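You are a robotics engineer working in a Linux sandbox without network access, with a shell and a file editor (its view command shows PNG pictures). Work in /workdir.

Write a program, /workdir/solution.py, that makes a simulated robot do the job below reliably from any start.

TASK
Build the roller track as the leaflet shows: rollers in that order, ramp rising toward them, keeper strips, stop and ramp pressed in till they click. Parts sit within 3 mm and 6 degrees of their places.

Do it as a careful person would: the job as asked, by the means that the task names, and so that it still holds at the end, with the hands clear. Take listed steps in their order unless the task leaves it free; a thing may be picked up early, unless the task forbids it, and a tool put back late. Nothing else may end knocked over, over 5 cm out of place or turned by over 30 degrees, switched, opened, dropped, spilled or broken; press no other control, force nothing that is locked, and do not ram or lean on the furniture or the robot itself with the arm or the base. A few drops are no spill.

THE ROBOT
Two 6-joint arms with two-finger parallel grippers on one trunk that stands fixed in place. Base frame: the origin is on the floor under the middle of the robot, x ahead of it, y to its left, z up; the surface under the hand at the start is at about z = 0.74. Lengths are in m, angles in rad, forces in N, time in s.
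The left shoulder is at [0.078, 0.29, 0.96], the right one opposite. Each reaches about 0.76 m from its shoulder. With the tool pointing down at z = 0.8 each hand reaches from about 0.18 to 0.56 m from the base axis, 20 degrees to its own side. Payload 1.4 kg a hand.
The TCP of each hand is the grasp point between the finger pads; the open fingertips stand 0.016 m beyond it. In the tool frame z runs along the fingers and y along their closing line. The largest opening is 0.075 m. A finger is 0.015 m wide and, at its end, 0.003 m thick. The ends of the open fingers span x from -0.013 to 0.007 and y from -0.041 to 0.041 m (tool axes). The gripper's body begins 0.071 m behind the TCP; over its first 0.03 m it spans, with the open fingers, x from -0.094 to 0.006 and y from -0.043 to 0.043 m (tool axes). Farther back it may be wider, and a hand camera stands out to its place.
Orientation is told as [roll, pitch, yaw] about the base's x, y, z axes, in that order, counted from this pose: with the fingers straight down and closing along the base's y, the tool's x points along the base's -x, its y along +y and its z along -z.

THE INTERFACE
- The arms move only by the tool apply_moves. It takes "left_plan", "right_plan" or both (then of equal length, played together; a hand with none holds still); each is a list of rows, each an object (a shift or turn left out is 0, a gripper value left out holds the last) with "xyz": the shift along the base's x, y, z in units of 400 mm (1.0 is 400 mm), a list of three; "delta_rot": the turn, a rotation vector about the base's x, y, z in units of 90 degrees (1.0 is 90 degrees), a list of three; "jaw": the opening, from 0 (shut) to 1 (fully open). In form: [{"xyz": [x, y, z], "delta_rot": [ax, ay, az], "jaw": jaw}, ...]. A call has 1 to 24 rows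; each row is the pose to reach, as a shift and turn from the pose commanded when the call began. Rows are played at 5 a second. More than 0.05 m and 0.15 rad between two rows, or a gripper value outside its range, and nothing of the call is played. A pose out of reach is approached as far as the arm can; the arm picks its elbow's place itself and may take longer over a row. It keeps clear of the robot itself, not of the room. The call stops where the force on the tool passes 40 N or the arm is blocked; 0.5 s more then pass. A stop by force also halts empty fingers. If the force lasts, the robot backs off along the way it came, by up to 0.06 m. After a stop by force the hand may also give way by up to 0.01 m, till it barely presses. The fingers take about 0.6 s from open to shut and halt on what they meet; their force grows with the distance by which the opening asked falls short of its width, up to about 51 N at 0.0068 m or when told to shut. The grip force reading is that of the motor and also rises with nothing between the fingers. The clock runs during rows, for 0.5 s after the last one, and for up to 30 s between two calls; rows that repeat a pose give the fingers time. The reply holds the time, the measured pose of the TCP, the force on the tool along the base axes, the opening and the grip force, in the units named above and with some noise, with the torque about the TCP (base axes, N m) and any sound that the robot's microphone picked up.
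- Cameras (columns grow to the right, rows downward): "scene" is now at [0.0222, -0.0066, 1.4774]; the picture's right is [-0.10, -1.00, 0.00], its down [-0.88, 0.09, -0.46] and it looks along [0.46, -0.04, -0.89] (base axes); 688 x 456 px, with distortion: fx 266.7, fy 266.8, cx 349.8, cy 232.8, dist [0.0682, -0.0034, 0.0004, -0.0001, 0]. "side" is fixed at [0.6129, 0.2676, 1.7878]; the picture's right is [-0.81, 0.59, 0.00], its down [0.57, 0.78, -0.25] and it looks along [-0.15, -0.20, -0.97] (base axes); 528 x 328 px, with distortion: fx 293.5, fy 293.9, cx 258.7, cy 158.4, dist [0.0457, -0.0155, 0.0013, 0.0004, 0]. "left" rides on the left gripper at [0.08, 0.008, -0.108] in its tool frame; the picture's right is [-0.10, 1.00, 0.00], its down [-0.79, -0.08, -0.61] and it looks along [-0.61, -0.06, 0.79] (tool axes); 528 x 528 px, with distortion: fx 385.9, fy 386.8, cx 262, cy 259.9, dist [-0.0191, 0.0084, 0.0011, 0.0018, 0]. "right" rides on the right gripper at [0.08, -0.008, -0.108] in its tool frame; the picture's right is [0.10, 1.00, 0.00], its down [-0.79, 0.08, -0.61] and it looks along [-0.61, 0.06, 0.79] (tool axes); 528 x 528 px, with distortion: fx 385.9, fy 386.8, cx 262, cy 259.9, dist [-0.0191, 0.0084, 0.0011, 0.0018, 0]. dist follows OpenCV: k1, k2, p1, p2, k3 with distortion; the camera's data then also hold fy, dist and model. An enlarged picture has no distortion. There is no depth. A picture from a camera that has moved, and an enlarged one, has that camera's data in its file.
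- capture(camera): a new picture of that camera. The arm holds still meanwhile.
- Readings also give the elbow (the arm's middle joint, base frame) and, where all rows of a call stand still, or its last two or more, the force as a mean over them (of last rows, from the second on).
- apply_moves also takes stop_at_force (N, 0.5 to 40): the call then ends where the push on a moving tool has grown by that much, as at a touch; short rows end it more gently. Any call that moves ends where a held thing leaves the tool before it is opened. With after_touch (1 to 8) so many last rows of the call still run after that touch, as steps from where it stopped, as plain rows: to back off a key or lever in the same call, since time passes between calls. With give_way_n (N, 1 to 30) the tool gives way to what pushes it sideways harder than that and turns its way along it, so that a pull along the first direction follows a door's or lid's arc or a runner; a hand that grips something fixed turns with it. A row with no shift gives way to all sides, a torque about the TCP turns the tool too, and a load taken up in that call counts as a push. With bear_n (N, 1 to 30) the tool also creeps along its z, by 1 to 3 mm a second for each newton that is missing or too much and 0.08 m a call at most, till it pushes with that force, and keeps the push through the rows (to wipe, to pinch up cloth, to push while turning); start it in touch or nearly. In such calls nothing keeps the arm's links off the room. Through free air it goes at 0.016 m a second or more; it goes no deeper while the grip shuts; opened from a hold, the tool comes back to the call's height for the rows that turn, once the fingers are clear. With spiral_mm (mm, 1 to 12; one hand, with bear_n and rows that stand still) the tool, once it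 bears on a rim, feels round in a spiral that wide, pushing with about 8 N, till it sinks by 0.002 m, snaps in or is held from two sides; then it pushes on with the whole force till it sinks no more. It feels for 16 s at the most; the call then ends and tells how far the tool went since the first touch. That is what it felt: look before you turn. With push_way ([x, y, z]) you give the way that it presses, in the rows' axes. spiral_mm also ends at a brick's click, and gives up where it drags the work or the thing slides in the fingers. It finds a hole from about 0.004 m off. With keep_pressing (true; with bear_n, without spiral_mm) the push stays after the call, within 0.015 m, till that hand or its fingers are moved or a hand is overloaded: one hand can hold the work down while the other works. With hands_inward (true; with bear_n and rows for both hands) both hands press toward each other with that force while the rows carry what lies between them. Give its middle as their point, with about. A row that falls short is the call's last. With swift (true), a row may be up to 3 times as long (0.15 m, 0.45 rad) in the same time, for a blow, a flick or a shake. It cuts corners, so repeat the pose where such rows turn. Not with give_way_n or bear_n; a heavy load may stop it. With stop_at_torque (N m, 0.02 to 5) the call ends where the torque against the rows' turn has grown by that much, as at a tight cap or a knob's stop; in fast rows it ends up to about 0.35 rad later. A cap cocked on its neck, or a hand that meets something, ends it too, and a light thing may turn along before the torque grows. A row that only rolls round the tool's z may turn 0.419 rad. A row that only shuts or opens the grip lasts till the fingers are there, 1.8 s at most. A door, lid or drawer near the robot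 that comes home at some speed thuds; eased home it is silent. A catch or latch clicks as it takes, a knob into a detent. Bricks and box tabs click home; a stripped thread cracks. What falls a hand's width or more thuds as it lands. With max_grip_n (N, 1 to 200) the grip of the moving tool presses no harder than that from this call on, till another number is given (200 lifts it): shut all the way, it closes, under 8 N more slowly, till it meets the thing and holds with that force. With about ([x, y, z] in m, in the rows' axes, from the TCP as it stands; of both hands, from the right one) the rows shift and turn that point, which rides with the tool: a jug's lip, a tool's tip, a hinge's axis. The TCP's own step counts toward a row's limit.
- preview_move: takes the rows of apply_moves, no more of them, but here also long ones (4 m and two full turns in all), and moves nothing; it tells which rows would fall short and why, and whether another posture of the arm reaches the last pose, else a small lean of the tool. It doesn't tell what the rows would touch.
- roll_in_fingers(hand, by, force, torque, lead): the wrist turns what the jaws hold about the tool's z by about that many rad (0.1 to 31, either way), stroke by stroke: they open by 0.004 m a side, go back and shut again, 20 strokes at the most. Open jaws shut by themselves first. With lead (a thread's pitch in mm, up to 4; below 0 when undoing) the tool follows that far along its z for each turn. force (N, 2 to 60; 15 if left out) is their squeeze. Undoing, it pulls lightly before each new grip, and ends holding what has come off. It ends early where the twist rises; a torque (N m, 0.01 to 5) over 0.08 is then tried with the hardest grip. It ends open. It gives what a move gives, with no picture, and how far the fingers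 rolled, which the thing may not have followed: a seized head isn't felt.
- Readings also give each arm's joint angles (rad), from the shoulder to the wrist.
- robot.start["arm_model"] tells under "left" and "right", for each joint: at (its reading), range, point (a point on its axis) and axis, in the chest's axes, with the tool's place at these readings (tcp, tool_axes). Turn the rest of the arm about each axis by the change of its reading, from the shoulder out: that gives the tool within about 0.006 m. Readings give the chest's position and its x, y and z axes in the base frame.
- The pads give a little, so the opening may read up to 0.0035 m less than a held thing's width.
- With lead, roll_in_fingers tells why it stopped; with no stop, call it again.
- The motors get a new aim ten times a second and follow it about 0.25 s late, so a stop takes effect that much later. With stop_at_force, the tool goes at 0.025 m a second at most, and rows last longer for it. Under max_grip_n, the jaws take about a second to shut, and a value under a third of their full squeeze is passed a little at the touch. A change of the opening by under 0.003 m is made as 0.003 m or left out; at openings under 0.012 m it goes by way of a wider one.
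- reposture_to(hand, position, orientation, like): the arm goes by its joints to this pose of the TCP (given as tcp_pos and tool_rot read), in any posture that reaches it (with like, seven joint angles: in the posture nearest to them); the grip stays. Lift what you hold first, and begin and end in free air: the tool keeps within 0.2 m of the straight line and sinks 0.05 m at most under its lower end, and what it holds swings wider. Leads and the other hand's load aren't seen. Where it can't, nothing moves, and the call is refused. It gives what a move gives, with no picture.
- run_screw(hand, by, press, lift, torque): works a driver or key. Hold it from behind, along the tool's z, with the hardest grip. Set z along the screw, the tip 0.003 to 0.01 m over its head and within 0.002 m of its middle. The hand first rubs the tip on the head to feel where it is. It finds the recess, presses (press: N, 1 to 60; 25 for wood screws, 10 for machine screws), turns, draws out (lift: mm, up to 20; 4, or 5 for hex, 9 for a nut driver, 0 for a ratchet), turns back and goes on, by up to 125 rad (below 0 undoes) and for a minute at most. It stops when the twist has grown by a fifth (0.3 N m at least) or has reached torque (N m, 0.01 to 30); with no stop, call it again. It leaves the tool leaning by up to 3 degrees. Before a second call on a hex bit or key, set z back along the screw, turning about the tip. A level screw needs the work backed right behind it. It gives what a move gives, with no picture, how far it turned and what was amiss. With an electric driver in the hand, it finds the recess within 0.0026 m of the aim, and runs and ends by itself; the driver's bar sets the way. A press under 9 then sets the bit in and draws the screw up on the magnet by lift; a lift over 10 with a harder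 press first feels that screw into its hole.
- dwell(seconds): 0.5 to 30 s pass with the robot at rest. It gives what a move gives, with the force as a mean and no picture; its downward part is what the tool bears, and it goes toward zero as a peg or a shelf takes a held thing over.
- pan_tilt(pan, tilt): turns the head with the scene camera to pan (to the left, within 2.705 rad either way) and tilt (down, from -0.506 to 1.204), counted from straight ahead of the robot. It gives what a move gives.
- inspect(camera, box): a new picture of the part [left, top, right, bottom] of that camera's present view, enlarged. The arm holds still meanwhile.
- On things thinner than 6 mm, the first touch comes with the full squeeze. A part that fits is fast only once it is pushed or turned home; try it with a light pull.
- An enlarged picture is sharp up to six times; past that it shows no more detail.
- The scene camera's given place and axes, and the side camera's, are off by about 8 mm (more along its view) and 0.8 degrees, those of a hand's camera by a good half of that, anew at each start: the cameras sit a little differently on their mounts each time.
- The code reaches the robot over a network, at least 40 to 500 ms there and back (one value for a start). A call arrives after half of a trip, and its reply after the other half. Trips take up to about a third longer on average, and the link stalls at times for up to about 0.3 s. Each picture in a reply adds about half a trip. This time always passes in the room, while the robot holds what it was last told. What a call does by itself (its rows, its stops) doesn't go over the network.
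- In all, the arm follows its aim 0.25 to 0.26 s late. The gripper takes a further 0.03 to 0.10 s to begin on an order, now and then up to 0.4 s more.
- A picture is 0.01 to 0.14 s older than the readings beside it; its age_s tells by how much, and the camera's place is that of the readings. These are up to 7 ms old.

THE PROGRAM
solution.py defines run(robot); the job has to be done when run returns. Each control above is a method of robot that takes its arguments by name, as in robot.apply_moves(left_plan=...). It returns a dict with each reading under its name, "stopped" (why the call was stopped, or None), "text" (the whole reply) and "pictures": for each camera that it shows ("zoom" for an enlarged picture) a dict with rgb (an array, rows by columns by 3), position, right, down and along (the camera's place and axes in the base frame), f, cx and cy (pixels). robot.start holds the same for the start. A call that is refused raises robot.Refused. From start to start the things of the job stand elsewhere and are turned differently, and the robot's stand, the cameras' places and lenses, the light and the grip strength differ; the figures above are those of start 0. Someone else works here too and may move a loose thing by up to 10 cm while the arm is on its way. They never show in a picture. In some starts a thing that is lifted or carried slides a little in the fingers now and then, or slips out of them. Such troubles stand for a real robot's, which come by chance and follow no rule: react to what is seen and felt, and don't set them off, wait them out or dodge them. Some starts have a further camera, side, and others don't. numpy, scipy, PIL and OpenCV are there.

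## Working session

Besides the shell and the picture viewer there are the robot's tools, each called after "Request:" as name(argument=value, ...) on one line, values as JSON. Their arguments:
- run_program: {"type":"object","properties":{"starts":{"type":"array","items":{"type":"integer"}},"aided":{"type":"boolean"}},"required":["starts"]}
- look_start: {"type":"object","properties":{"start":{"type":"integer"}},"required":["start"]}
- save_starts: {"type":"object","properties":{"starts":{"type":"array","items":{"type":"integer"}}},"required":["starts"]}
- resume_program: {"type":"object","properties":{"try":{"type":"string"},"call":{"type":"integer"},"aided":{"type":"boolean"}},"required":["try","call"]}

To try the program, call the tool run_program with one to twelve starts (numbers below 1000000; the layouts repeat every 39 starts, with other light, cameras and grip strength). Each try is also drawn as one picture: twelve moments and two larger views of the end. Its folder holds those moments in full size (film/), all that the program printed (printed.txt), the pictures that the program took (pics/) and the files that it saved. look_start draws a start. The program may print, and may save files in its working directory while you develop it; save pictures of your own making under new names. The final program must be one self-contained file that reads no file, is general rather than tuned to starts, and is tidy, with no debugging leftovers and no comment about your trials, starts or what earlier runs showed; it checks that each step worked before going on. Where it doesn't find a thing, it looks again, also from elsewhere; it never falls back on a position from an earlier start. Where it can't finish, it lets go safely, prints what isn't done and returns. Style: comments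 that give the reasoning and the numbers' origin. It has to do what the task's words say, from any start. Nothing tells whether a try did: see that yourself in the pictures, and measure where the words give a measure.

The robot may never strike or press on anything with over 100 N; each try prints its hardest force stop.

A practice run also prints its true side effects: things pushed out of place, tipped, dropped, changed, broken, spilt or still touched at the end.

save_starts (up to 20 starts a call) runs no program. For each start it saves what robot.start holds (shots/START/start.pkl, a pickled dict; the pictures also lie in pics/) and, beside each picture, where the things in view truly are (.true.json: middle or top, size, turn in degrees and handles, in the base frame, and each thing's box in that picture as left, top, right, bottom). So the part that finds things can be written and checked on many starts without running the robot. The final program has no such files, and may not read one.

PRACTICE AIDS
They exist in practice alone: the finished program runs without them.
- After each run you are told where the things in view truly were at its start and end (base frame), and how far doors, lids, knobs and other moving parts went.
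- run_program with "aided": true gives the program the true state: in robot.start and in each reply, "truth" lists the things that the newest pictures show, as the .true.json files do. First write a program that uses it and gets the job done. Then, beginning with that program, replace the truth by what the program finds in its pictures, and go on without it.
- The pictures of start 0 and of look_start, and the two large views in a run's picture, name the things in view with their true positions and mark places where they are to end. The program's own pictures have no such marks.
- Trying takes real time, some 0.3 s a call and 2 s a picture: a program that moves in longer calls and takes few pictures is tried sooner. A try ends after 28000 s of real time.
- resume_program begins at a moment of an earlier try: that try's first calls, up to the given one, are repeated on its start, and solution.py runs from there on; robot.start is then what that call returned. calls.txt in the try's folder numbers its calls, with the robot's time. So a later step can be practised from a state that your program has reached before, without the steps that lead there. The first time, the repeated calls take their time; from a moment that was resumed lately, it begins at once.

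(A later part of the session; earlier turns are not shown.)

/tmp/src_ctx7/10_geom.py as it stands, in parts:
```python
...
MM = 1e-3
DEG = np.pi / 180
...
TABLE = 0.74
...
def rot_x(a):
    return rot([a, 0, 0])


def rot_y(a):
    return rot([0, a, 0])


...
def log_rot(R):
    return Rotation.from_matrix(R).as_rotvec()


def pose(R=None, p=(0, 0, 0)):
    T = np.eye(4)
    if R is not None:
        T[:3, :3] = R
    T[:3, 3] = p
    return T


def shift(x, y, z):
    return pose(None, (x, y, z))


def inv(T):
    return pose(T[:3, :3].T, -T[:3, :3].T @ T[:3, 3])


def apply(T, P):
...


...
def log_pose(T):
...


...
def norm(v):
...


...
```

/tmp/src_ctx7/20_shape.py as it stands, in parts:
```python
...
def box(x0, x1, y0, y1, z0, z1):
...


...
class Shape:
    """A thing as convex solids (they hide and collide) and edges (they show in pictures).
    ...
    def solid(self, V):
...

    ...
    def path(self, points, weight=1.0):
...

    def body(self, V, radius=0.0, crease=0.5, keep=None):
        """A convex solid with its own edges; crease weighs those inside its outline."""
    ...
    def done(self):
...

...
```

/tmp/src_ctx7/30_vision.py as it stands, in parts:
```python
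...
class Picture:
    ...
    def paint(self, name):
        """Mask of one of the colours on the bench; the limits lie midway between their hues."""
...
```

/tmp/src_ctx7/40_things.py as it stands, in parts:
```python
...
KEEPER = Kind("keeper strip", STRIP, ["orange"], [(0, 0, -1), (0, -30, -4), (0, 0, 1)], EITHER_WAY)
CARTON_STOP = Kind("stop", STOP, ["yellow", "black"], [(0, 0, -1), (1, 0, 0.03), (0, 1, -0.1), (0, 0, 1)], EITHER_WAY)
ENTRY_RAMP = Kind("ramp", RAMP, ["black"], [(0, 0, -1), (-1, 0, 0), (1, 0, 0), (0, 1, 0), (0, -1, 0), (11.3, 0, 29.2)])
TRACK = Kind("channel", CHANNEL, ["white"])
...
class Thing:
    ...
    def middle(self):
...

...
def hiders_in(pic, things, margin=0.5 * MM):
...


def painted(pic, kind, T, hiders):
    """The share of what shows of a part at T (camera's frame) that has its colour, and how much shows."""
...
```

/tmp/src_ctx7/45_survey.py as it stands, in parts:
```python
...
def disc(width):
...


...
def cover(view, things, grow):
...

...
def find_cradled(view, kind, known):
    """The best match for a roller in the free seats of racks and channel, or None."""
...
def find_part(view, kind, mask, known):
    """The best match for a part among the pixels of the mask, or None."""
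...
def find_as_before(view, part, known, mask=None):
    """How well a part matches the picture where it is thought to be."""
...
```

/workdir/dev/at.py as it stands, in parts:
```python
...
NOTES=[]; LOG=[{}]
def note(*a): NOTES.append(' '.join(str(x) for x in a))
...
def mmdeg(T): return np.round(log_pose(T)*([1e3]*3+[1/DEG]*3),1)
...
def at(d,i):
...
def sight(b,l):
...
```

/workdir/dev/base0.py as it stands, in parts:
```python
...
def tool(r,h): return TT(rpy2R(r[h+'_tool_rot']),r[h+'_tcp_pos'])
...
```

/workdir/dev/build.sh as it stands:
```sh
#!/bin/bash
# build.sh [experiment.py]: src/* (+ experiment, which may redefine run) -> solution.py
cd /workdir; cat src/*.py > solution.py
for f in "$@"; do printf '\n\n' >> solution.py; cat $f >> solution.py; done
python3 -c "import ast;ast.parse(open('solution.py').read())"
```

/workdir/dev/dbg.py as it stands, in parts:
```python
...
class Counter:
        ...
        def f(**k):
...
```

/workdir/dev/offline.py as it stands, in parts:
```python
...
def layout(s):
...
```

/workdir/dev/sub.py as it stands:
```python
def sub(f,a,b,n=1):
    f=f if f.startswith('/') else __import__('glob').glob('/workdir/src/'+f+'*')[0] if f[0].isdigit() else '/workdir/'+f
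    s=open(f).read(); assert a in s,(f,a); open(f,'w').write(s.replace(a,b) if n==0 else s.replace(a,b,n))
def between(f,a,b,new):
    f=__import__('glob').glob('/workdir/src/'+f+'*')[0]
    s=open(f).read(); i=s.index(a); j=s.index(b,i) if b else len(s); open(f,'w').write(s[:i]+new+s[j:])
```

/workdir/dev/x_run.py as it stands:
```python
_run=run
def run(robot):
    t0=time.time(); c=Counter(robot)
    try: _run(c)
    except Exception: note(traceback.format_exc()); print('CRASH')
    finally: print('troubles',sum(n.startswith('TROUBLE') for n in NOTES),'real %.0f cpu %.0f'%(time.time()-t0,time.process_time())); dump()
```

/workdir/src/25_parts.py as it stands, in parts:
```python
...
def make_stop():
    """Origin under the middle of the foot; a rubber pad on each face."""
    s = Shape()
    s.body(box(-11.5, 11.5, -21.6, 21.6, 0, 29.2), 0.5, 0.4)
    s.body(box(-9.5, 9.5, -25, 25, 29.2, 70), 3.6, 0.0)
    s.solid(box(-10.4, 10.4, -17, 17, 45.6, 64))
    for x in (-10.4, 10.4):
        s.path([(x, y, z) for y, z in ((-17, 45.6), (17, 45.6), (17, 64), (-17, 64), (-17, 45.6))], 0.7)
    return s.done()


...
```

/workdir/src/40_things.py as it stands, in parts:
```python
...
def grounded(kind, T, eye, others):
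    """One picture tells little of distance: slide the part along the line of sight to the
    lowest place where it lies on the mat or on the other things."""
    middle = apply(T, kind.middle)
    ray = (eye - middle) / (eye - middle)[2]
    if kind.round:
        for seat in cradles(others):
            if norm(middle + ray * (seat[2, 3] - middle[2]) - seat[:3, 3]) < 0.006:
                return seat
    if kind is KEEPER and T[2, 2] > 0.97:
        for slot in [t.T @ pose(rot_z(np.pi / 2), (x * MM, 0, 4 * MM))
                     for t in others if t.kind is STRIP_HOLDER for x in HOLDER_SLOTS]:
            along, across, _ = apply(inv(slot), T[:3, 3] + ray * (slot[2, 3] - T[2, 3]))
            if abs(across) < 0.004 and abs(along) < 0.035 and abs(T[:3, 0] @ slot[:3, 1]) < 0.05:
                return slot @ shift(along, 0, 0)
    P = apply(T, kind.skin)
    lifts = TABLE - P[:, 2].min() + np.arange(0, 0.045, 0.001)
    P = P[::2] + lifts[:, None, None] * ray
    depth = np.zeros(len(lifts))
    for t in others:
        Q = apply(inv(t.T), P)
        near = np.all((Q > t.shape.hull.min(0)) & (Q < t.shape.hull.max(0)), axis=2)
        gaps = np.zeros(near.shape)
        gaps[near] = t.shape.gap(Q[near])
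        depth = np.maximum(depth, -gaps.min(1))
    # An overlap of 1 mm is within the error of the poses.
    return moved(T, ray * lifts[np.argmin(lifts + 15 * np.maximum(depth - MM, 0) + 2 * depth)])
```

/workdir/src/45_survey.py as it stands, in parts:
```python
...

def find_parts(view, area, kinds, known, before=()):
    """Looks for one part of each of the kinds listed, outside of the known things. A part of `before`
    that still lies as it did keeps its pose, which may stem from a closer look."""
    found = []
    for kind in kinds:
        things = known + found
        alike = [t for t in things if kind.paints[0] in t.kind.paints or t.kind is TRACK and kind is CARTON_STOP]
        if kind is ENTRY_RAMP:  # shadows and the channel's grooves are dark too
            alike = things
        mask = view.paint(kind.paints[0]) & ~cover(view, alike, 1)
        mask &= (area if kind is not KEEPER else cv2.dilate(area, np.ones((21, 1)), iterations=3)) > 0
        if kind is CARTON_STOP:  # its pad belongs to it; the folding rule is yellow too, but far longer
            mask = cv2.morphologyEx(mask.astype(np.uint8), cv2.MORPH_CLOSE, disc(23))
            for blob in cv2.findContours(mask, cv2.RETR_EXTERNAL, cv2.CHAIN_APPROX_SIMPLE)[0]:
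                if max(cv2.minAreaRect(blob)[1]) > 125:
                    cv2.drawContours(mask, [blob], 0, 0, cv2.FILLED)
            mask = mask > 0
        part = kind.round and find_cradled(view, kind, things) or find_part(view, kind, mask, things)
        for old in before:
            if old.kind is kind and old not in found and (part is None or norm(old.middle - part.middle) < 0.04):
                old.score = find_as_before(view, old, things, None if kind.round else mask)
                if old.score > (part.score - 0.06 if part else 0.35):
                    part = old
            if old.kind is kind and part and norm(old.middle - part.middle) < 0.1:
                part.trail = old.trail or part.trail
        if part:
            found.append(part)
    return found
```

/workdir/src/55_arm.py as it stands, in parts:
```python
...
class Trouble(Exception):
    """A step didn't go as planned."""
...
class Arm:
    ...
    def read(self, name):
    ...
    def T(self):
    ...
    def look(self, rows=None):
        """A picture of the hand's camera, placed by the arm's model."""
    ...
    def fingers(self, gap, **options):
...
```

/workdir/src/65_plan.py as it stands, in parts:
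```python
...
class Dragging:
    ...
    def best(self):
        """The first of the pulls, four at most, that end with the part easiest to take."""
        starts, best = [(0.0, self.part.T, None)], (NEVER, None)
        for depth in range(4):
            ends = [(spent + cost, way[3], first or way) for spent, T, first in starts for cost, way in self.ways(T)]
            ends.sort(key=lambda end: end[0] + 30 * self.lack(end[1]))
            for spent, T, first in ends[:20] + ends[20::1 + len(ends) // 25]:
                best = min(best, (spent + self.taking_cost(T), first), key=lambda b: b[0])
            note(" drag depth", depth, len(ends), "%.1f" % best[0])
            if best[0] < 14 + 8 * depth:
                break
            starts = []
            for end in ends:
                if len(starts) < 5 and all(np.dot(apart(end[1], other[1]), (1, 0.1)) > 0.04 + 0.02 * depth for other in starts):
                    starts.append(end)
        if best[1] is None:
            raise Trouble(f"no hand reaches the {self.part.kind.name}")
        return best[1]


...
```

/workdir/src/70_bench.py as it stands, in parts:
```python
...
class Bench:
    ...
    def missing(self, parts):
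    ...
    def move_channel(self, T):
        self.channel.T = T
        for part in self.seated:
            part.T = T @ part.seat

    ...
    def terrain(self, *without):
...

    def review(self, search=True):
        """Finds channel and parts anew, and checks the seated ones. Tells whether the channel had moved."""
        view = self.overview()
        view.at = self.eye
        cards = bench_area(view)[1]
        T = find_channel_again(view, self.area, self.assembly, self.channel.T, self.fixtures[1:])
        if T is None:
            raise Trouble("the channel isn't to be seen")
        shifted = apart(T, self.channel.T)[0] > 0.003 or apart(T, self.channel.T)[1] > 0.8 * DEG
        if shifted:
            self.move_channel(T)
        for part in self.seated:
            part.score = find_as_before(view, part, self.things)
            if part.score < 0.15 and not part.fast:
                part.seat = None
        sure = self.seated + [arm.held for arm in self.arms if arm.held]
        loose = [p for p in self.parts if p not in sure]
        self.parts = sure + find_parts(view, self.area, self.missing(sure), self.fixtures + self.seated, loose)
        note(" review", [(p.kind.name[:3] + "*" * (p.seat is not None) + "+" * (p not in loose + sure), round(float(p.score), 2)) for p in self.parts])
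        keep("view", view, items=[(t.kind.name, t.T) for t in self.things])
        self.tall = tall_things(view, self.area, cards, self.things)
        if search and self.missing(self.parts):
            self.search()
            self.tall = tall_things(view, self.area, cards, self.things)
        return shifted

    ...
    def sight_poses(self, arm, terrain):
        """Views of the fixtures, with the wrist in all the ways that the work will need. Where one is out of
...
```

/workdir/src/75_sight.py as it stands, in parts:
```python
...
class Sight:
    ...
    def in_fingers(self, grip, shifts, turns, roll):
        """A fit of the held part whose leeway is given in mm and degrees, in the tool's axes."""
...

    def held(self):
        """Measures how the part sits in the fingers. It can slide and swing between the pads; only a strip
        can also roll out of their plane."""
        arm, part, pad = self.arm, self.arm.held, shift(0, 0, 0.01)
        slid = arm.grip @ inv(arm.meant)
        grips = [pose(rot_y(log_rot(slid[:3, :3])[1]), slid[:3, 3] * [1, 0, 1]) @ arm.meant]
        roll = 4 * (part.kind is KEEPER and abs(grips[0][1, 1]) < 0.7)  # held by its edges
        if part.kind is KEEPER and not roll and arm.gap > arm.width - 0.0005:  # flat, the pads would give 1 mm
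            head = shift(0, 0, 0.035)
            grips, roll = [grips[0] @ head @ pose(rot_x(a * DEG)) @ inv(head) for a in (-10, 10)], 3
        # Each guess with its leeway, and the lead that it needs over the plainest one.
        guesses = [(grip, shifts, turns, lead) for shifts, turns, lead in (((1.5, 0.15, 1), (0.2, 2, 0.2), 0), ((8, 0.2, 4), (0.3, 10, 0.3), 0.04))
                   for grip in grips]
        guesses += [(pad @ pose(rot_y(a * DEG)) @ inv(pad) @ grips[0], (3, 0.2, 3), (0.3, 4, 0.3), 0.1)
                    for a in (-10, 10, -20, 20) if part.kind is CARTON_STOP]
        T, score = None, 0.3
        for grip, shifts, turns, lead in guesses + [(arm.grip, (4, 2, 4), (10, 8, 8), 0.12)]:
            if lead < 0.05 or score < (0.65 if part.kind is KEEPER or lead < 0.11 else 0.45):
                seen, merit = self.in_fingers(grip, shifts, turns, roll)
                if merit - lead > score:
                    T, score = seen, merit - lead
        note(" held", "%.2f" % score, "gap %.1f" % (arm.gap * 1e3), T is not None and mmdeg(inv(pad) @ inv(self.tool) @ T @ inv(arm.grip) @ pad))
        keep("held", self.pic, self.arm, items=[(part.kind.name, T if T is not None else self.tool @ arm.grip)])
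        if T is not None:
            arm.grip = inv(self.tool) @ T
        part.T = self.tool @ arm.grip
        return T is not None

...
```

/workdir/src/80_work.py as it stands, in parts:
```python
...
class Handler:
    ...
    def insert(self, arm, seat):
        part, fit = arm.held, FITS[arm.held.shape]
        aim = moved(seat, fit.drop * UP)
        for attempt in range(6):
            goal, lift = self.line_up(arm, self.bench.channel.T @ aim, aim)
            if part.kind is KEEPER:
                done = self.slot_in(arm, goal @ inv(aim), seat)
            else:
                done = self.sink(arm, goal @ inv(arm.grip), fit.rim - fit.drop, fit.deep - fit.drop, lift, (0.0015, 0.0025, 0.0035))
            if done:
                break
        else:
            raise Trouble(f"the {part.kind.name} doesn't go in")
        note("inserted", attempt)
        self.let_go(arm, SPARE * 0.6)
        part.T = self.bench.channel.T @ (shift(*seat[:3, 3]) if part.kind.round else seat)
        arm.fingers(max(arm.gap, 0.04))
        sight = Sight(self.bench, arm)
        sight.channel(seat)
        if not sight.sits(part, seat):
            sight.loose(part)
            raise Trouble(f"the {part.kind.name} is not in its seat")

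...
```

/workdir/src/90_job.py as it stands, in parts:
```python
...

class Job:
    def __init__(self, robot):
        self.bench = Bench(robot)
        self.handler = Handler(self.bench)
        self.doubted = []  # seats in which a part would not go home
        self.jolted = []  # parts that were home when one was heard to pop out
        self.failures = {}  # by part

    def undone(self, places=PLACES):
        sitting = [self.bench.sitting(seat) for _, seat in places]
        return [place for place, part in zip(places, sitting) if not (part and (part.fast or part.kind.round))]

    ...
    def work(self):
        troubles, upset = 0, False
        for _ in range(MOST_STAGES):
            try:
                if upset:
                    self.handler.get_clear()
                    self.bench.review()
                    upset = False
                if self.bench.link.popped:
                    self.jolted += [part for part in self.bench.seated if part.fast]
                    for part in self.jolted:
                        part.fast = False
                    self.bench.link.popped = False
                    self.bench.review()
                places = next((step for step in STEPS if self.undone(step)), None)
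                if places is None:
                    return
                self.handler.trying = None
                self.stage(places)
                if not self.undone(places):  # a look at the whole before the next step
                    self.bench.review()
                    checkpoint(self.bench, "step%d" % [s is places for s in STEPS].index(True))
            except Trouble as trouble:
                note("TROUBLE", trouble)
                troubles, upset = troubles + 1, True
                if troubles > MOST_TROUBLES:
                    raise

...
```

View /tmp/m.png

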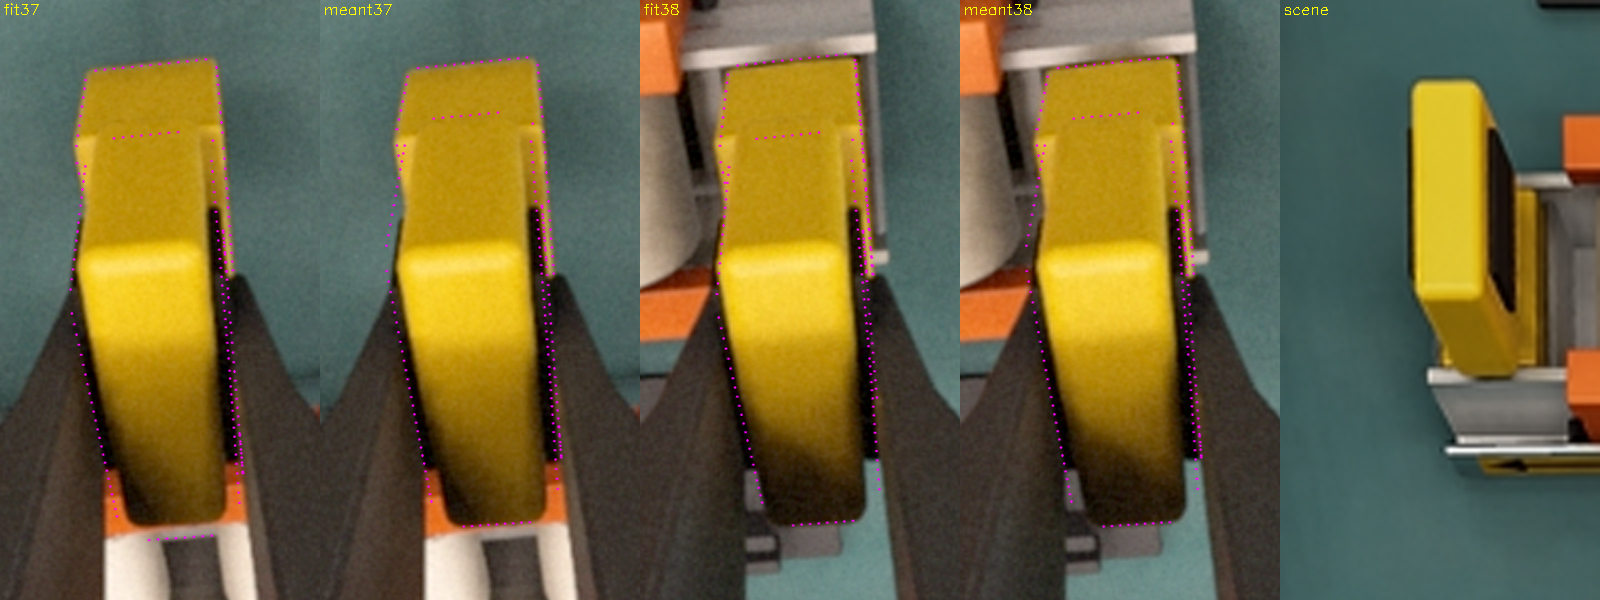

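```bash
cd /workdir; sed -n '/def body/,/def done/p' src/20_shape.py; sed -n '/^def outline/,$p' src/30_vision.py; cat dev/t_held.py
```

```text
    def body(self, V, radius=0.0, crease=0.5, keep=None):
        """A convex solid with its own edges; crease weighs those inside its outline."""
        self.solid(V)
        planes = face_planes(V)
        on = np.abs(V @ planes[:, :3].T + planes[:, 3]) < 1e-3
        core = np.array([v + np.linalg.lstsq(planes[o, :3], np.full(o.sum(), -radius), rcond=None)[0]
                         for v, o in zip(V, on)])
        for i in range(len(V)):
            for j in range(i):
                faces = np.flatnonzero(on[i] & on[j])
                if len(faces) == 2 and (keep is None or keep(V[i], V[j])):
                    n1, n2 = planes[faces, :3]
                    inner = crease if n1 @ n2 < 0.85 else 0.0  # facets of a round face don't show
                    self.edges.append(np.r_[core[i] * MM, core[j] * MM, n1, n2, radius * MM, 1.0, inner])

    def done(self):
def outline(pic, shape, T, hiders=(), step=5.0):
    """Points on the edges that show of a shape at T: places, edge directions, weights, outward directions.

    T and the poses of the hiders (shape, pose, margin) are in the camera's frame.
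    """
    eye = inv(T)[:3, 3]
    E = shape.edges
    a, d = E[:, :3], E[:, 3:6] - E[:, :3]
    sight = eye - a - d / 2
    span = np.linalg.norm(np.cross(d, unit(sight)), axis=1) / np.linalg.norm(sight, axis=1) * pic.f[0] / step
    count = np.clip(np.round(span), span > 0.4, 200).astype(int)
    i = np.repeat(np.arange(len(E)), count)
    t = (np.arange(len(i)) - np.repeat(np.cumsum(count) - count, count) + 0.75) / (count[i] + 0.5)
    P, D, E = a[i] + d[i] * t[:, None], unit(d)[i], E[i]
    n1, n2, radius = E[:, 6:9], E[:, 9:12], E[:, 12:13]
    sight = unit(eye - P)
    front1, front2 = [np.einsum("ij,ij->i", n, sight) >= 0 for n in (n1, n2)]
    out = unit(np.cross(D, sight))
    out *= np.sign(np.einsum("ij,ij->i", out, n1 + n2))[:, None]
    rim = front1 != front2
    P = P + radius * np.where(rim[:, None], out, unit(n1 + n2))
    # A rounded edge is tested where the sharp corner of its solid is.
    probe = P + radius * unit(n1 + n2) * 0.75
    w = np.where(rim, E[:, 13], E[:, 14] * front1)
    C = apply(T, P)
    keep = (w > 0) & (C[:, 2] > 0.03) & pic.inside(pic.project(C), 3)
    keep[keep] = ~shape.hides(probe[keep], eye, -0.15 * MM)
    for other, at, margin in hiders:
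        back = inv(at)
        keep[keep] = ~other.hides(apply(back, C[keep]), back[:3, 3], margin)
    return P[keep], D[keep], w[keep], (out * rim[:, None])[keep]


def linearise(pic, P, D, T):
    """Pixels, edge normals, and how a small motion in the shape's frame shifts the edges."""
    C = apply(T, P)
    u = pic.project(C)
    flow = np.stack([(pic.project(C + T[:3, k] * 1e-5) - u) / 1e-5 for k in range(3)], -1)
    t = unit(np.einsum("ijk,ik->ij", flow, D))
    n = np.c_[-t[:, 1], t[:, 0]]
    push = np.einsum("ij,ijk->ik", n, flow)
    return u, n, np.c_[push, np.cross(P, push)]


class Fit:
    """T: pose in the camera's frame. info: what the picture tells of a motion in the shape's
    frame. share: the part of the outline that lies on edges. seen: the outline's length, px."""

    def __init__(self, T, info=None, share=0.0, seen=0.0, strain=0.0):
        self.T, self.share, self.seen, self.strain = T, share, seen, strain
        self.info = np.zeros((6, 6)) if info is None else info


def search(pic, shape, T, spread, hiders, keep):
    """Coarse search round T: the best few distinct values of xi, for poses T * motion(spread @ xi)."""
    P, D, w, _ = outline(pic, shape, T, hiders, 4.0)
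    if len(P) < 12:
        return []
    rng = np.random.default_rng(0)
    pick = rng.permutation(len(P))[:350]
    P, D, w = P[pick], D[pick], w[pick]
    u, n, J = linearise(pic, P, D, T)
    J = J @ spread
    sway = float(np.sqrt(np.mean((J * J).sum(1))))
    if sway < 1.0:
        return [np.zeros(spread.shape[1])]
    bins = np.round(np.arctan2(n[:, 1], n[:, 0]) / np.pi * BINS).astype(int) % BINS
    nearest = pic.nearest_edges()
    P32, top = P.astype(np.float32), pic.size - 1

    def misses(xi, m=len(P)):
        v = xi @ spread.T
        R = (T[:3, :3] @ Rotation.from_rotvec(v[:, 3:]).as_matrix()).astype(np.float32)
        u = pic.project(P32[:m] @ R.transpose(0, 2, 1) + apply(T, v[:, :3])[:, None].astype(np.float32))
        at = np.clip(u + 0.5, 0, top).astype(int)
        return nearest[bins[:m], at[..., 1], at[..., 0]] - u

    def merit(xi, width, m=len(P)):
        miss = (misses(xi, m) ** 2).sum(2)
        return np.exp(-miss / (2 * width ** 2)) @ w[:m] / w[:m].sum() - 0.002 * (xi * xi).sum(1)

    k = spread.shape[1]
    xi = rng.normal(size=(int(np.clip(12 * sway ** 2, 60, 4000)), k)) * 1.2
    xi[0] = 0
    width = float(np.clip(sway / 4, 1.5, 7))
    xi = xi[np.argsort(-merit(xi, width, min(len(P), 160)))[:int(np.clip(5 * sway, 12, 90))]]
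    for width in np.geomspace(width, 1.0, 9):
        miss = misses(xi)
        weight = w / (1 + (miss * miss).sum(2) / width ** 2) ** 2 / (width ** 2 * len(P) / 60)
        JW = J.T * weight[:, None]
        pull = JW @ (miss * n).sum(2)[..., None] - xi[..., None]
        xi = xi + np.linalg.solve(JW @ J + np.eye(k), pull)[..., 0]
    best = []
    for x in xi[np.argsort(-merit(xi, 1.0))]:
        if all(np.sqrt(np.mean((J @ (x - y)) ** 2)) > 1.2 for y in best):
            best.append(x)
        if len(best) == keep:
            break
    return best


def refine(pic, shape, T0, spread, xi, hiders, reaches=(3.0, 2.0, 1.5)):
    """Pull the outline onto the edges next to it, to a fraction of a pixel."""
    P, D, w, out = outline(pic, shape, T0 @ motion(spread @ xi), hiders, 4.0)
    if len(P) < 12:
        return Fit(T0)
    # Neighbouring points err alike, so a whole outline counts as 40 independent ones at most.
    trust = 1 / (0.3 ** 2 * max(1.0, w.sum() / 40))
    # Blur makes a thing look a little fatter or thinner; that must not be taken for distance.
    x = np.r_[xi, 0]
    for reach in reaches:
        u, n, J = linearise(pic, P, D, T0 @ motion(spread @ x[:-1]))
        A = np.c_[J @ spread, 0.3 * np.sign((J[:, :3] * out).sum(1))]
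        miss = pic.edge_offsets(u, n, reach) - A[:, -1] * x[-1]
        found = np.isfinite(miss)
        miss, step = np.nan_to_num(miss), np.zeros(len(x))
        for _ in range(3):
            weight = found * w * trust / (1 + ((miss - A @ step) / (0.4 * reach)) ** 2)
            step = np.linalg.solve((A.T * weight) @ A + np.eye(len(x)), (A.T * weight) @ miss - x)
        x = x + step
    share = (found * w * np.exp(-0.5 * ((miss - A @ step) / 0.7) ** 2)).sum() / w.sum()
    fat = (J.T * weight) @ A[:, -1]
    info = (J.T * weight) @ J - np.outer(fat, fat) / (1 + weight @ A[:, -1] ** 2)
    return Fit(T0 @ motion(spread @ x[:-1]), info, share, 4.0 * w.sum(), float(x @ x))


def fit_shape(pic, shape, T, spread, hiders=(), keep=3):
    """The pose near T that best explains the picture.

    spread (6 x k) holds the standard motions, in the shape's frame, by which T may be off.
    """
    fits = [refine(pic, shape, T, spread, xi, hiders) for xi in search(pic, shape, T, spread, hiders, keep)]
    return max(fits, key=lambda f: f.share - 0.002 * f.strain, default=Fit(T))

# t_held.py run starts: replay the in-hand fits in sequence; print where they differ from the logged ones
exec(open('/workdir/dev/at.py').read())
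import time
for st in sys.argv[2:]:
    d='runs/%s_start%s'%(sys.argv[1],st); L=logof(d)[0]; last={}; t0=time.time(); n=0; out=[]
    for i,l in enumerate(L):
        if l['tag']!='held' or 'roller' in l['items'][0][0]: continue
        b,_=at(d,i); s=sight(b,l); a=s.arm; key=(a.hand,a.meant.tobytes())
        if key in last: a.grip=last[key]
        ok=s.held(); last[key]=a.grip; n+=1; old=inv(s.tool)@l['items'][0][1]; v=mmdeg(inv(old)@a.grip)
        if not ok or norm(v[:3])>2.5 or norm(v[3:])>2.5: out.append('%s:%d %s %s g%.1f %s tot%s'%(st,i,a.held.kind.name[:4],NOTES[-1].split()[1],a.gap*1e3,v,mmdeg(inv(a.meant)@a.grip)[3:]))
    print('\n'.join(out).replace('  ',' ').replace('  ',' ')); print(st,'%.2f s each'%((time.time()-t0)/max(n,1)))
```

```bash
cd /workdir; cat > dev/t_stop.py <<'E'
# in-hand fits of stop/ramp against truth, replayed in sequence
exec(open('/workdir/dev/at.py').read())
import os
@functools.lru_cache(1)
def logof(d):
    c=d if os.path.exists(d+'/cp_cal.pkl') else 'runs/030_'+d.split('_')[1]
    return pickle.load(open(d+'/log.pkl','rb'))['log'],pickle.load(gzip.open(c+'/cp_cal.pkl','rb'))
name=sys.argv[1]; CASES=[]
for d in sys.argv[2:]:
    for i,l in enumerate(logof(d)[0]):
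        if l['tag']=='held' and l['items'][0][0]==name:
            tr=[t for t in l['truth'] if name in t['name']]
            if tr: b,_=at(d,i); CASES.append((d,i,sight(b,l),tr[0]))
def ev(show=False):
    last={}; E=[]
    for d,i,s,tr in CASES:
        a=s.arm; key=(d,a.hand,a.meant.tobytes()); a.grip=last.get(key,a.meant); a.held.shape=a.held.kind.shape
        s.held(); last[key]=a.grip; T=s.tool@a.grip; M=s.tool@a.meant
        til=lambda T:np.arccos(T[2,2])/DEG-tr['tilt']
        E.append([til(T),til(M),norm(apply(T,a.held.kind.middle)-tr['centre'])*1e3,float(NOTES[-1].split()[1])])
        if show and abs(til(T))>3: print(d[5:],i,np.round(E[-1],1),'w%.0f'%(a.width*1e3),np.round(inv(a.meant)[:3,2],1),mmdeg(a.grip@inv(a.meant))[3:])
    E=np.abs(E); print(len(E),'tilt err mean %.2f p90 %.1f max %.1f n>3: %d | meant %.2f n>3: %d| centre %.1f score %.2f'%(E[:,0].mean(),np.percentile(E[:,0],90),E[:,0].max(),(E[:,0]>3).sum(),E[:,1].mean(),(E[:,1]>3).sum(),E[:,2].mean(),E[:,3].mean()))
exec(open('/tmp/variants.py').read())
E
cat > /tmp/variants.py <<'E'
ev(True)
def mk(short,cre,low):
    s = Shape()
    s.body(box(-11.5, 11.5, -21.6, 21.6, 0, 29.2), 0.5, 0.4)
    s.body(box(-9.5, 9.5, -25, 25, 29.2, 70), 3.6, cre, (lambda a,b:max(a[2],b[2])>30) if not low else None)
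    s.solid(box(-10.4, 10.4, -17, 17, 45.6, 64))
    for x in (-10.4, 10.4):
        s.path([(x, y, z) for y, z in ((-17, 45.6), (17, 45.6), (17, 64), (-17, 64), (-17, 45.6))], 0.7)
    s.edges = [np.r_[e[:13], e[13:] * (short if abs(e[3] - e[0]) > 0.005 else 1)] for e in s.edges]
    return s.done()
for v in ((1,0,0),(2,0,0),(2,0.2,0)):
    CARTON_STOP.shape=mk(*v); print(v); ev(v==(2,0,0))
E
python3 dev/t_stop.py stop runs/034_start22 runs/030_start{2,8,12,16,18,22,24} 2>&1 | tail -50
```

```text
034_start22 39 [-4.8  1.1 21.8  0.6] w21 [ 0.  0. -1.] [ 0.2  6.  -0.2]
034_start22 40 [-3.1  1.5 22.4  0.6] w21 [ 0.  0. -1.] [ 0.1  6.4 -0.3]
034_start22 41 [-4.2  1.8 21.4  0.6] w21 [ 0.  0. -1.] [ 0.1  6.  -0.2]
034_start22 42 [-3.3  1.8 21.1  0.6] w21 [ 0.  0. -1.] [ 0.2  6.4 -0.3]
030_start2 136 [14.7 -1.2  4.8  0.6] w50 [ 0.7 -0.  -0.7] [-0.2 15.9  0.2]
030_start2 137 [-3.7  0.1 12.5  0.6] w50 [ 0.7 -0.  -0.7] [-0.3  3.8  0. ]
030_start8 96 [14.7  0.8  3.9  0.5] w21 [ 0.  0. -1.] [-1.1 16.3 -0.3]
030_start8 97 [4.9 1.  7.2 0.6] w21 [ 0.  0. -1.] [-1.   9.8 -0.3]
030_start12 122 [ 4.6 -1.   4.5  0.9] w43 [ 0.7 -0.   0.7] [0.1 5.6 0.1]
030_start12 130 [-3.9 -1.6  7.4  0.7] w50 [ 0.9 -0.  -0.5] [-0.2  2.6  0.3]
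030_start12 131 [-3.6 -1.5  7.7  0.7] w50 [ 0.9 -0.  -0.5] [-0.1  2.2  0.2]
030_start12 135 [-3.6 -1.2  2.9  0.7] w50 [ 0.9 -0.  -0.5] [-0.2  2.4  0.1]
030_start16 123 [-13.5   1.7  12.2   0.5] w50 [ 0.7 -0.  -0.7] [ 0.2 15.2 -0.1]
030_start16 124 [13.   2.5  7.9  0.6] w50 [ 0.7 -0.  -0.7] [ 0.2 15.5 -0.2]
030_start16 125 [12.9  0.5  6.8  0.6] w50 [ 0.7 -0.  -0.7] [ 0.2 15.4 -0.2]
030_start18 147 [-4.9 -1.1 12.4  0.6] w50 [ 0.7 -0.  -0.7] [-0.3  3.8  0.3]
030_start18 148 [ 7.2 -1.9  9.   0.6] w50 [ 0.7 -0.  -0.7] [ 0.  -9.1  0.2]
030_start18 149 [-5.9  0.7  9.9  0.6] w50 [ 0.7 -0.  -0.7] [ -0.2 -10.8   0.3]
030_start18 151 [-8.2  1.2 10.5  0.6] w50 [ 0.7 -0.  -0.7] [ -0.1 -11.1   0.3]
030_start18 152 [-8.2  1.6 10.4  0.6] w50 [ 0.7 -0.  -0.7] [ -0.1 -11.4   0.3]
67 tilt err mean 2.92 p90 7.6 max 14.7 n>3: 20 | meant 1.09 n>3: 0| centre 9.5 score 0.66
(1, 0, 0)
67 tilt err mean 1.60 p90 3.7 max 13.7 n>3: 10 | meant 1.09 n>3: 0| centre 9.7 score 0.72
(2, 0, 0)
030_start8 96 [5.2 0.8 7.2 0.7] w21 [ 0.  0. -1.] [-0.1  6.4  0.2]
030_start8 97 [4.2 1.  6.9 0.7] w21 [ 0.  0. -1.] [-0.7  9.2 -0.2]
030_start12 122 [ 4.6 -1.   4.4  0.9] w43 [ 0.7 -0.   0.7] [0.  5.6 0.1]
030_start12 130 [-3.9 -1.6  7.4  0.7] w50 [ 0.9 -0.  -0.5] [-0.2  2.6  0.3]
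030_start12 131 [-3.6 -1.5  7.7  0.7] w50 [ 0.9 -0.  -0.5] [-0.1  2.2  0.2]
030_start12 135 [-3.6 -1.2  2.9  0.7] w50 [ 0.9 -0.  -0.5] [-0.2  2.4  0.1]
030_start12 139 [3.2 1.  6.4 0.8] w21 [ 0.  0. -1.] [ 0.3  3.9 -0.1]
030_start16 123 [-13.8   1.7  12.7   0.6] w50 [ 0.7 -0.  -0.7] [ 0.5 15.5  0. ]
030_start16 124 [ 9.5  2.5 11.   0.6] w50 [ 0.7 -0.  -0.7] [ 0.  12.  -0.1]
030_start16 125 [ 8.3  0.5 11.6  0.6] w50 [ 0.7 -0.  -0.7] [ 0.  10.8 -0. ]
67 tilt err mean 1.78 p90 3.7 max 13.8 n>3: 10 | meant 1.09 n>3: 0| centre 9.0 score 0.73
(2, 0.2, 0)
67 tilt err mean 1.37 p90 2.9 max 13.9 n>3: 7 | meant 1.09 n>3: 0| centre 8.8 score 0.72
```

```bash
cd /workdir; cat > /tmp/variants.py <<'E'
def mk(short,cre,low):
    s = Shape()
    s.body(box(-11.5, 11.5, -21.6, 21.6, 0, 29.2), 0.5, 0.4)
    s.body(box(-9.5, 9.5, -25, 25, 29.2, 70), 3.6, cre, (lambda a,b:max(a[2],b[2])>30) if not low else None)
    s.solid(box(-10.4, 10.4, -17, 17, 45.6, 64))
    for x in (-10.4, 10.4):
        s.path([(x, y, z) for y, z in ((-17, 45.6), (17, 45.6), (17, 64), (-17, 64), (-17, 45.6))], 0.7)
    s.edges = [np.r_[e[:13], e[13:] * (short if abs(e[3] - e[0]) > 0.005 else 1)] for e in s.edges]
    return s.done()
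if name=='stop': CARTON_STOP.shape=mk(1.5,0.2,0)
R=[]
for d,i,s,tr in CASES:
    a=s.arm; a.held.shape=a.held.kind.shape; pad=shift(0,0,.01)
    dv=lambda T:log_pose(inv(pad)@inv(s.tool)@T@inv(a.meant)@pad)[[0,2,4]]*[1e3,1e3,1/DEG]
    T0,s0=s.in_fingers(a.meant,(1.2,.15,1),(.2,.8,.2),0); T1,s1=s.in_fingers(a.meant,(8,.2,4),(.3,8,.3),0)
    R.append(np.r_[s0,s1-s0,dv(T0),dv(T1)])
    if s1-s0>.04 or s0<.55: print(d[5:],i,'w%.0f'%(a.width*1e3),np.round(inv(a.meant)[:3,2],1),'%.2f %.2f'%(s0,s1),np.round(dv(T0),1),np.round(dv(T1),1),'tilt err %.0f %.0f'%tuple(np.arccos(T[2,2])/DEG-tr['tilt'] for T in (T0,T1)))
R=np.array(R); print(len(R),R.mean(0).round(2),R.std(0).round(2))
E
for n in stop ramp; do python3 dev/t_stop.py $n runs/034_start22 runs/030_start{2,8,12,16,18,22,24} 2>&1 | tail -30; done
```

```text
030_start8 93 w21 [ 0.  0. -1.] 0.56 0.61 [-0.8 -0.3  1.3] [-14.6   8.7  17.3] tilt err -1 14
030_start8 94 w21 [ 0.  0. -1.] 0.53 0.60 [-0.1 -1.5  1.4] [ 1.4 -3.7  5.2] tilt err 0 2
030_start8 95 w21 [ 0.  0. -1.] 0.54 0.59 [ 1.2 -1.8 -0.6] [-6.9  1.5 16.4] tilt err 2 7
030_start8 97 w21 [ 0.  0. -1.] 0.61 0.68 [-1.1  0.1  1.4] [-1.  -0.   1.4] tilt err -0 -0
030_start12 122 w43 [ 0.7 -0.   0.7] 0.55 0.94 [ 0.2 -0.9  1. ] [0.3 0.8 5.6] tilt err -0 5
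030_start12 130 w50 [ 0.9 -0.  -0.5] 0.67 0.71 [0.7 2.6 0.3] [0.2 4.  2.3] tilt err -2 -4
030_start12 133 w50 [ 0.9 -0.  -0.5] 0.62 0.67 [ 0.8  2.3 -0.4] [2.3 1.2 2.5] tilt err -1 -2
030_start12 135 w50 [ 0.9 -0.  -0.5] 0.72 0.78 [ 1.5  1.1 -1.5] [0.5 3.8 2.4] tilt err 0 -4
030_start12 138 w21 [ 0.  0. -1.] 0.71 0.79 [-0.7  0.7  0.9] [-2.8  2.6  2.5] tilt err -0 1
030_start12 139 w21 [ 0.  0. -1.] 0.69 0.74 [-0.3  0.3  0.6] [ 1.6 -1.4 -0.9] tilt err 0 2
030_start16 120 w50 [ 0.9 -0.   0.5] 0.59 0.67 [ 0.1 -1.4 -0.3] [-1.   0.1 -0.9] tilt err 2 1
030_start16 121 w50 [ 0.9 -0.   0.5] 0.56 0.71 [-0.3 -0.9 -0.2] [-1.2  0.3 -0.9] tilt err 2 1
030_start16 123 w50 [ 0.7 -0.  -0.7] 0.46 0.51 [0.8 0.3 2.3] [-1.6 -0.3  2.3] tilt err -1 -1
030_start16 124 w50 [ 0.7 -0.  -0.7] 0.60 0.71 [0.3 0.5 0. ] [-1.4  0.1  2.2] tilt err 2 0
030_start16 125 w50 [ 0.7 -0.  -0.7] 0.62 0.69 [-1.4  0.   2.2] [-8.4 10.6  6. ] tilt err -0 3
030_start18 148 w50 [ 0.7 -0.  -0.7] 0.74 0.82 [-3.6  2.7 -1.1] [-4.4  3.7 -1.1] tilt err -1 -1
030_start18 149 w50 [ 0.7 -0.  -0.7] 0.60 0.68 [-3.7  2.7 -1.6] [-4.5  3.9 -1.6] tilt err -1 -1
030_start18 150 w50 [ 0.7 -0.  -0.7] 0.64 0.72 [-3.7  2.7 -1.6] [-4.7  4.2 -1.6] tilt err -1 -1
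030_start18 151 w50 [ 0.7 -0.  -0.7] 0.58 0.65 [-3.6  2.7 -1.8] [-4.8  4.3 -1.9] tilt err -1 -1
030_start18 152 w50 [ 0.7 -0.  -0.7] 0.58 0.65 [-3.6  2.7 -1.9] [-4.7  4.2 -1.9] tilt err -0 -0
030_start18 153 w50 [ 0.7 -0.  -0.7] 0.68 0.77 [-1.2 -0.2 -1.4] [-5.3  5.  -1.8] tilt err 0 0
030_start18 154 w50 [ 0.7 -0.  -0.7] 0.70 0.77 [-1.3 -0.2 -1.3] [-5.3  4.9 -1.7] tilt err 0 1
030_start18 155 w50 [ 0.7 -0.  -0.7] 0.68 0.75 [-1.4  0.  -1.8] [-5.4  5.  -2.2] tilt err -0 0
030_start18 156 w50 [ 0.7 -0.  -0.7] 0.68 0.77 [-1.5  0.1 -1.8] [-5.2  4.7 -2.1] tilt err -0 -0
030_start22 96 w50 [ 1.  -0.   0.3] 0.76 0.81 [-0.1 -0.4 -0. ] [0.3 0.  1.8] tilt err -0 2
030_start22 100 w21 [-0.  -0.3 -1. ] 0.69 0.76 [-0.8  1.6  0.4] [-2.7  2.8  3. ] tilt err -1 0
030_start22 101 w21 [-0.  -0.3 -1. ] 0.75 0.80 [-0.4  1.7 -0.4] [-3.1  3.3  3.2] tilt err 2 2
030_start24 142 w21 [ 0.  0. -1.] 0.63 0.73 [1.8 0.2 0.2] [-1.7  3.1  3.2] tilt err 1 1
030_start24 143 w21 [ 0.  0. -1.] 0.62 0.67 [1.6 0.8 0. ] [0.1 0.7 5.1] tilt err 1 2
67 [ 0.69  0.04 -0.24  0.24 -0.08 -1.24  1.12  1.28] [0.09 0.06 1.39 1.22 1.04 2.98 2.62 3.45]
034_start22 50 w29 [ 0.  0. -1.] 0.64 0.70 [ 1.1 -2.3  0.6] [-2.1  3.8  1.4] tilt err 1 1
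034_start22 52 w29 [ 0.  0. -1.] 0.70 0.76 [ 0.9 -1.9  0. ] [ 0.7 -2.4  1.7] tilt err -1 1
030_start12 147 w29 [ 0.  -0.3 -1. ] 0.53 0.70 [ 2.  -1.2  0.1] [0.3 1.8 3.9] tilt err -0 2
030_start12 148 w29 [ 0.  -0.3 -1. ] 0.53 0.62 [-0.2  0.5  1. ] [ 1.7 -1.7  2.1] tilt err 1 -0
030_start16 133 w29 [ 0.  0. -1.] 0.70 0.74 [ 0.   3.2 -0.5] [-0.4  4.1 -0.9] tilt err 1 1
030_start16 135 w29 [ 0.  0. -1.] 0.69 0.74 [ 1.5 -2.3  2.2] [ 1.6 -3.3  3.9] tilt err -1 0
030_start16 136 w29 [ 0.  0. -1.] 0.72 0.80 [ 1.6 -2.6  2.1] [ 1.7 -3.4  3.7] tilt err -1 -2
030_start22 105 w43 [-1.   0.  -0.3] 0.75 0.82 [-0.2  0.1  0.1] [ 0.8 -1.6  3.2] tilt err 0 -3
030_start22 106 w43 [-1.   0.  -0.3] 0.76 0.80 [-0.1 -0.2  0.7] [ 0.5 -1.1  2.6] tilt err -1 -3
35 [ 0.76  0.03  0.44 -0.53  0.42  0.49 -0.65  1.19] [0.08 0.03 0.73 1.13 1.19 0.85 1.64 1.78]
```

```bash
cd /workdir; cat > /tmp/ed.py <<'E'
exec(open('/workdir/dev/sub.py').read())
sub('25','''    s.body(box(-9.5, 9.5, -25, 25, 29.2, 70), 3.6, 0.0)
''','''    # The head's lower edges don't show against the foot.
    s.body(box(-9.5, 9.5, -25, 25, 29.2, 70), 3.6, 0.2, lambda a, b: max(a[2], b[2]) > 30)
''')
sub('25','''(-17, 45.6))], 0.7)
    return s.done()''','''(-17, 45.6))], 0.7)
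    s.edges = [np.r_[e[:13], e[13:] * (1.5 if abs(e[3] - e[0]) > 0.005 else 1)] for e in s.edges]
    return s.done()''')
between('75','    def held(self):','        note(" held"','''    def held(self):
        """Measures how the part sits in the fingers. It can slide and swing between the pads; only a strip
        can also roll out of their plane."""
        arm, part, pad = self.arm, self.arm.held, shift(0, 0, 0.01)
        slid = arm.grip @ inv(arm.meant)
        last = pose(rot_y(log_rot(slid[:3, :3])[1]), slid[:3, 3] * [1, 0, 1]) @ arm.meant
        tight, slipped = ((1.2, 0.15, 1), (0.2, 0.8, 0.2)), ((8, 0.2, 4), (0.3, 10, 0.3))
        # Each guess with its leeway, and the lead that it needs over the plainest one. A small part shows
        # its swing poorly, so the grip that was meant stands unless the picture is clearly against it.
        guesses, roll, poor = [(arm.meant, tight, 0), (last, tight, 0.05), (last, slipped, 0.13)], 0, 0.45
        if part.kind is KEEPER:
            grips, roll, poor = [last], 4 * (abs(last[1, 1]) < 0.7), 0.65  # it rolls if held by its edges
            if not roll and arm.gap > arm.width - 0.0005:  # flat, the pads would give 1 mm
                head = shift(0, 0, 0.035)
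                grips, roll = [last @ head @ pose(rot_x(a * DEG)) @ inv(head) for a in (-10, 10)], 3
            guesses = [(grip, *rest) for rest in ((((1.5, 0.15, 1), (0.2, 2, 0.2)), 0), (slipped, 0.04)) for grip in grips]
        fits = [(self.in_fingers(grip, *leeway, roll), lead) for grip, leeway, lead in guesses]
        if max(score for (_, score), _ in fits) < poor:
            fits.append((self.in_fingers(arm.grip, (4, 2, 4), (10, 8, 8), roll), guesses[-1][2] + 0.04))
        (T, score), _ = max(fits, key=lambda f: f[0][1] - f[1])
        T = T if score > 0.33 else None
''')
between('70','        for part in self.seated:\n            part.score = find_as','        note(" review"','''        sure = self.seated + [arm.held for arm in self.arms if arm.held]
        loose = [p for p in self.parts if p not in sure]
        self.parts = sure + find_parts(view, self.area, self.missing(sure), self.fixtures + self.seated, loose)
        gone = [part for part in self.seated if self.has_left(part, view)]
        self.parts = [part for part in self.parts if part not in gone]
        self.parts += find_parts(view, self.area, [part.kind for part in gone], self.things)
''')
sub('70','''    def review(self''','''    def has_left(self, part, view):
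        """Whether a seated part is seen to be gone. It may be hidden, and under a strip a roller can't get out."""
        if any(p.fast and (p is part or p.kind is KEEPER and abs(p.seat[0, 3] - part.seat[0, 3]) < 0.1) for p in self.seated):
            return False
        hiders = hiders_in(view, [p for p in self.parts if p in self.things and p.seat is None], 3 * MM)
        return painted(view, part.kind, inv(view.at) @ part.T, hiders)[1] > 0.6 and find_as_before(view, part, self.things) < 0.15

    def review(self''')
between('45','def find_parts(',None,'''def unexplained(view, area, kind, things, anywhere):
    """Mask of the kind's colour, without what the known things account for. The channel has a yellow
    label, and shadows and grooves are dark; so stop and ramp are looked for on other things only at need."""
    alike = [t for t in things if kind.paints[0] in t.kind.paints]
    if not anywhere and kind in (CARTON_STOP, ENTRY_RAMP):
        alike = [t for t in things if kind is ENTRY_RAMP or t.kind is TRACK]
    mask = view.paint(kind.paints[0]) & ~cover(view, alike, 1)
    mask = (mask & ((area if kind is not KEEPER else cv2.dilate(area, np.ones((21, 1)), iterations=3)) > 0)).astype(np.uint8)
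    if anywhere:
        mask = cv2.morphologyEx(mask, cv2.MORPH_OPEN, disc(7 if kind is CARTON_STOP else 13))
    if kind is CARTON_STOP:  # its pad belongs to it; the folding rule is yellow too, but far longer
        mask = cv2.morphologyEx(mask, cv2.MORPH_CLOSE, disc(23))
        for blob in cv2.findContours(mask, cv2.RETR_EXTERNAL, cv2.CHAIN_APPROX_SIMPLE)[0]:
            if max(cv2.minAreaRect(blob)[1]) > 125 and not anywhere:
                cv2.drawContours(mask, [blob], 0, 0, cv2.FILLED)
    return mask > 0


def find_parts(view, area, kinds, known, before=()):
    """Looks for one part of each of the kinds listed, outside of the known things. A part of `before`
    that still lies as it did keeps its pose, which may stem from a closer look."""
    found = []
    for kind in kinds:
        things = known + found
        mask = unexplained(view, area, kind, things, False)
        part = kind.round and find_cradled(view, kind, things) or find_part(view, kind, mask, things)
        if kind in (CARTON_STOP, ENTRY_RAMP) and (part is None or part.score < 0.4):
            upon = cover(view, [t for t in things if t.kind is TRACK], 50).astype(np.uint8)
            other = find_part(view, kind, unexplained(view, area & upon, kind, things, True), things)
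            part = other if other and other.score > (part.score if part else 0.25) else part
        for old in before:
            if old.kind is kind and old not in found and (part is None or norm(old.middle - part.middle) < 0.04):
                old.score = find_as_before(view, old, things, None if kind.round else mask)
                if old.score > (part.score - 0.06 if part else 0.35):
                    part = old
            if old.kind is kind and part and norm(old.middle - part.middle) < 0.1:
                part.trail = old.trail or part.trail
        if part:
            found.append(part)
    return found
''')
sub('40','np.arange(0, 0.045, 0.001)','np.arange(0, 0.05, 0.001)')
sub('90','            except Trouble as trouble:\n                note("TROUBLE", trouble)','            except SETBACKS as trouble:\n                note("TROUBLE", trouble if isinstance(trouble, Trouble) else traceback.format_exc())')
sub('90','''stages


class Job''','''stages
SETBACKS = (Trouble, ValueError, IndexError, cv2.error)  # an odd picture may also upset a computation


class Job''')
sub('90','    except Trouble as trouble:\n        print','    except SETBACKS as trouble:\n        print')
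sub('65','''        """The first of the pulls, four at most, that end with the part easiest to take."""
''','''        """The first of the pulls, four at most, that end with the part easiest to take."""
        if self.part.kind.round and self.part.middle[2] > TABLE + 0.021:
            raise Trouble("a roller in its cradle can't be taken")
''')
sub('80','(0.0015, 0.0025, 0.0035)','(0.0015, 0.003, 0.004)')
E
python3 /tmp/ed.py; cat > /tmp/variants.py <<'E'
ev(True)
E
for n in stop ramp; do python3 dev/t_stop.py $n runs/034_start22 runs/030_start{2,8,12,16,18,24} 2>&1 | tail -8; done
cat > dev/t_views.py <<'E'
exec(open('/workdir/dev/offline.py').read())
out=[]
for s in range(39):
    b=layout(s); t=b.terrain(); out.append(tuple(len(list(b.sight_poses(a,t))) for a in b.arms))
print(out)
E
python3 dev/t_views.py
```

```text
030_start12 122 [ 4.6 -1.   4.5  0.9] w43 [ 0.7 -0.   0.7] [0.1 5.6 0.1]
030_start12 131 [-3.3 -1.5  7.6  0.7] w50 [ 0.9 -0.  -0.5] [-0.2  1.7  0.2]
62 tilt err mean 0.99 p90 1.8 max 4.6 n>3: 2 | meant 1.13 n>3: 0| centre 8.3 score 0.70
030_start12 143 [-3.1 -1.9  6.5  0.9] w43 [-1.   0.  -0.3] [-0.   1.2  0.1]
30 tilt err mean 1.20 p90 2.3 max 3.1 n>3: 1 | meant 1.28 n>3: 0| centre 7.4 score 0.77
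[(12, 12), (12, 12), (12, 12), (12, 12), (12, 12), (12, 12), (12, 12), (12, 12), (12, 12), (10, 12), (12, 12), (12, 12), (12, 12), (12, 12), (12, 12), (12, 12), (12, 12), (12, 12), (12, 12), (12, 12), (12, 12), (12, 12), (12, 12), (12, 12), (12, 12), (12, 12), (12, 12), (12, 12), (12, 12), (11, 12), (12, 12), (12, 12), (11, 12), (12, 12), (12, 12), (12, 12), (10, 12), (12, 12), (12, 12)]
```

```bash
cd /workdir; dev/build.sh dev/dbg.py dev/x_run.py
```

```text
(no output)
```

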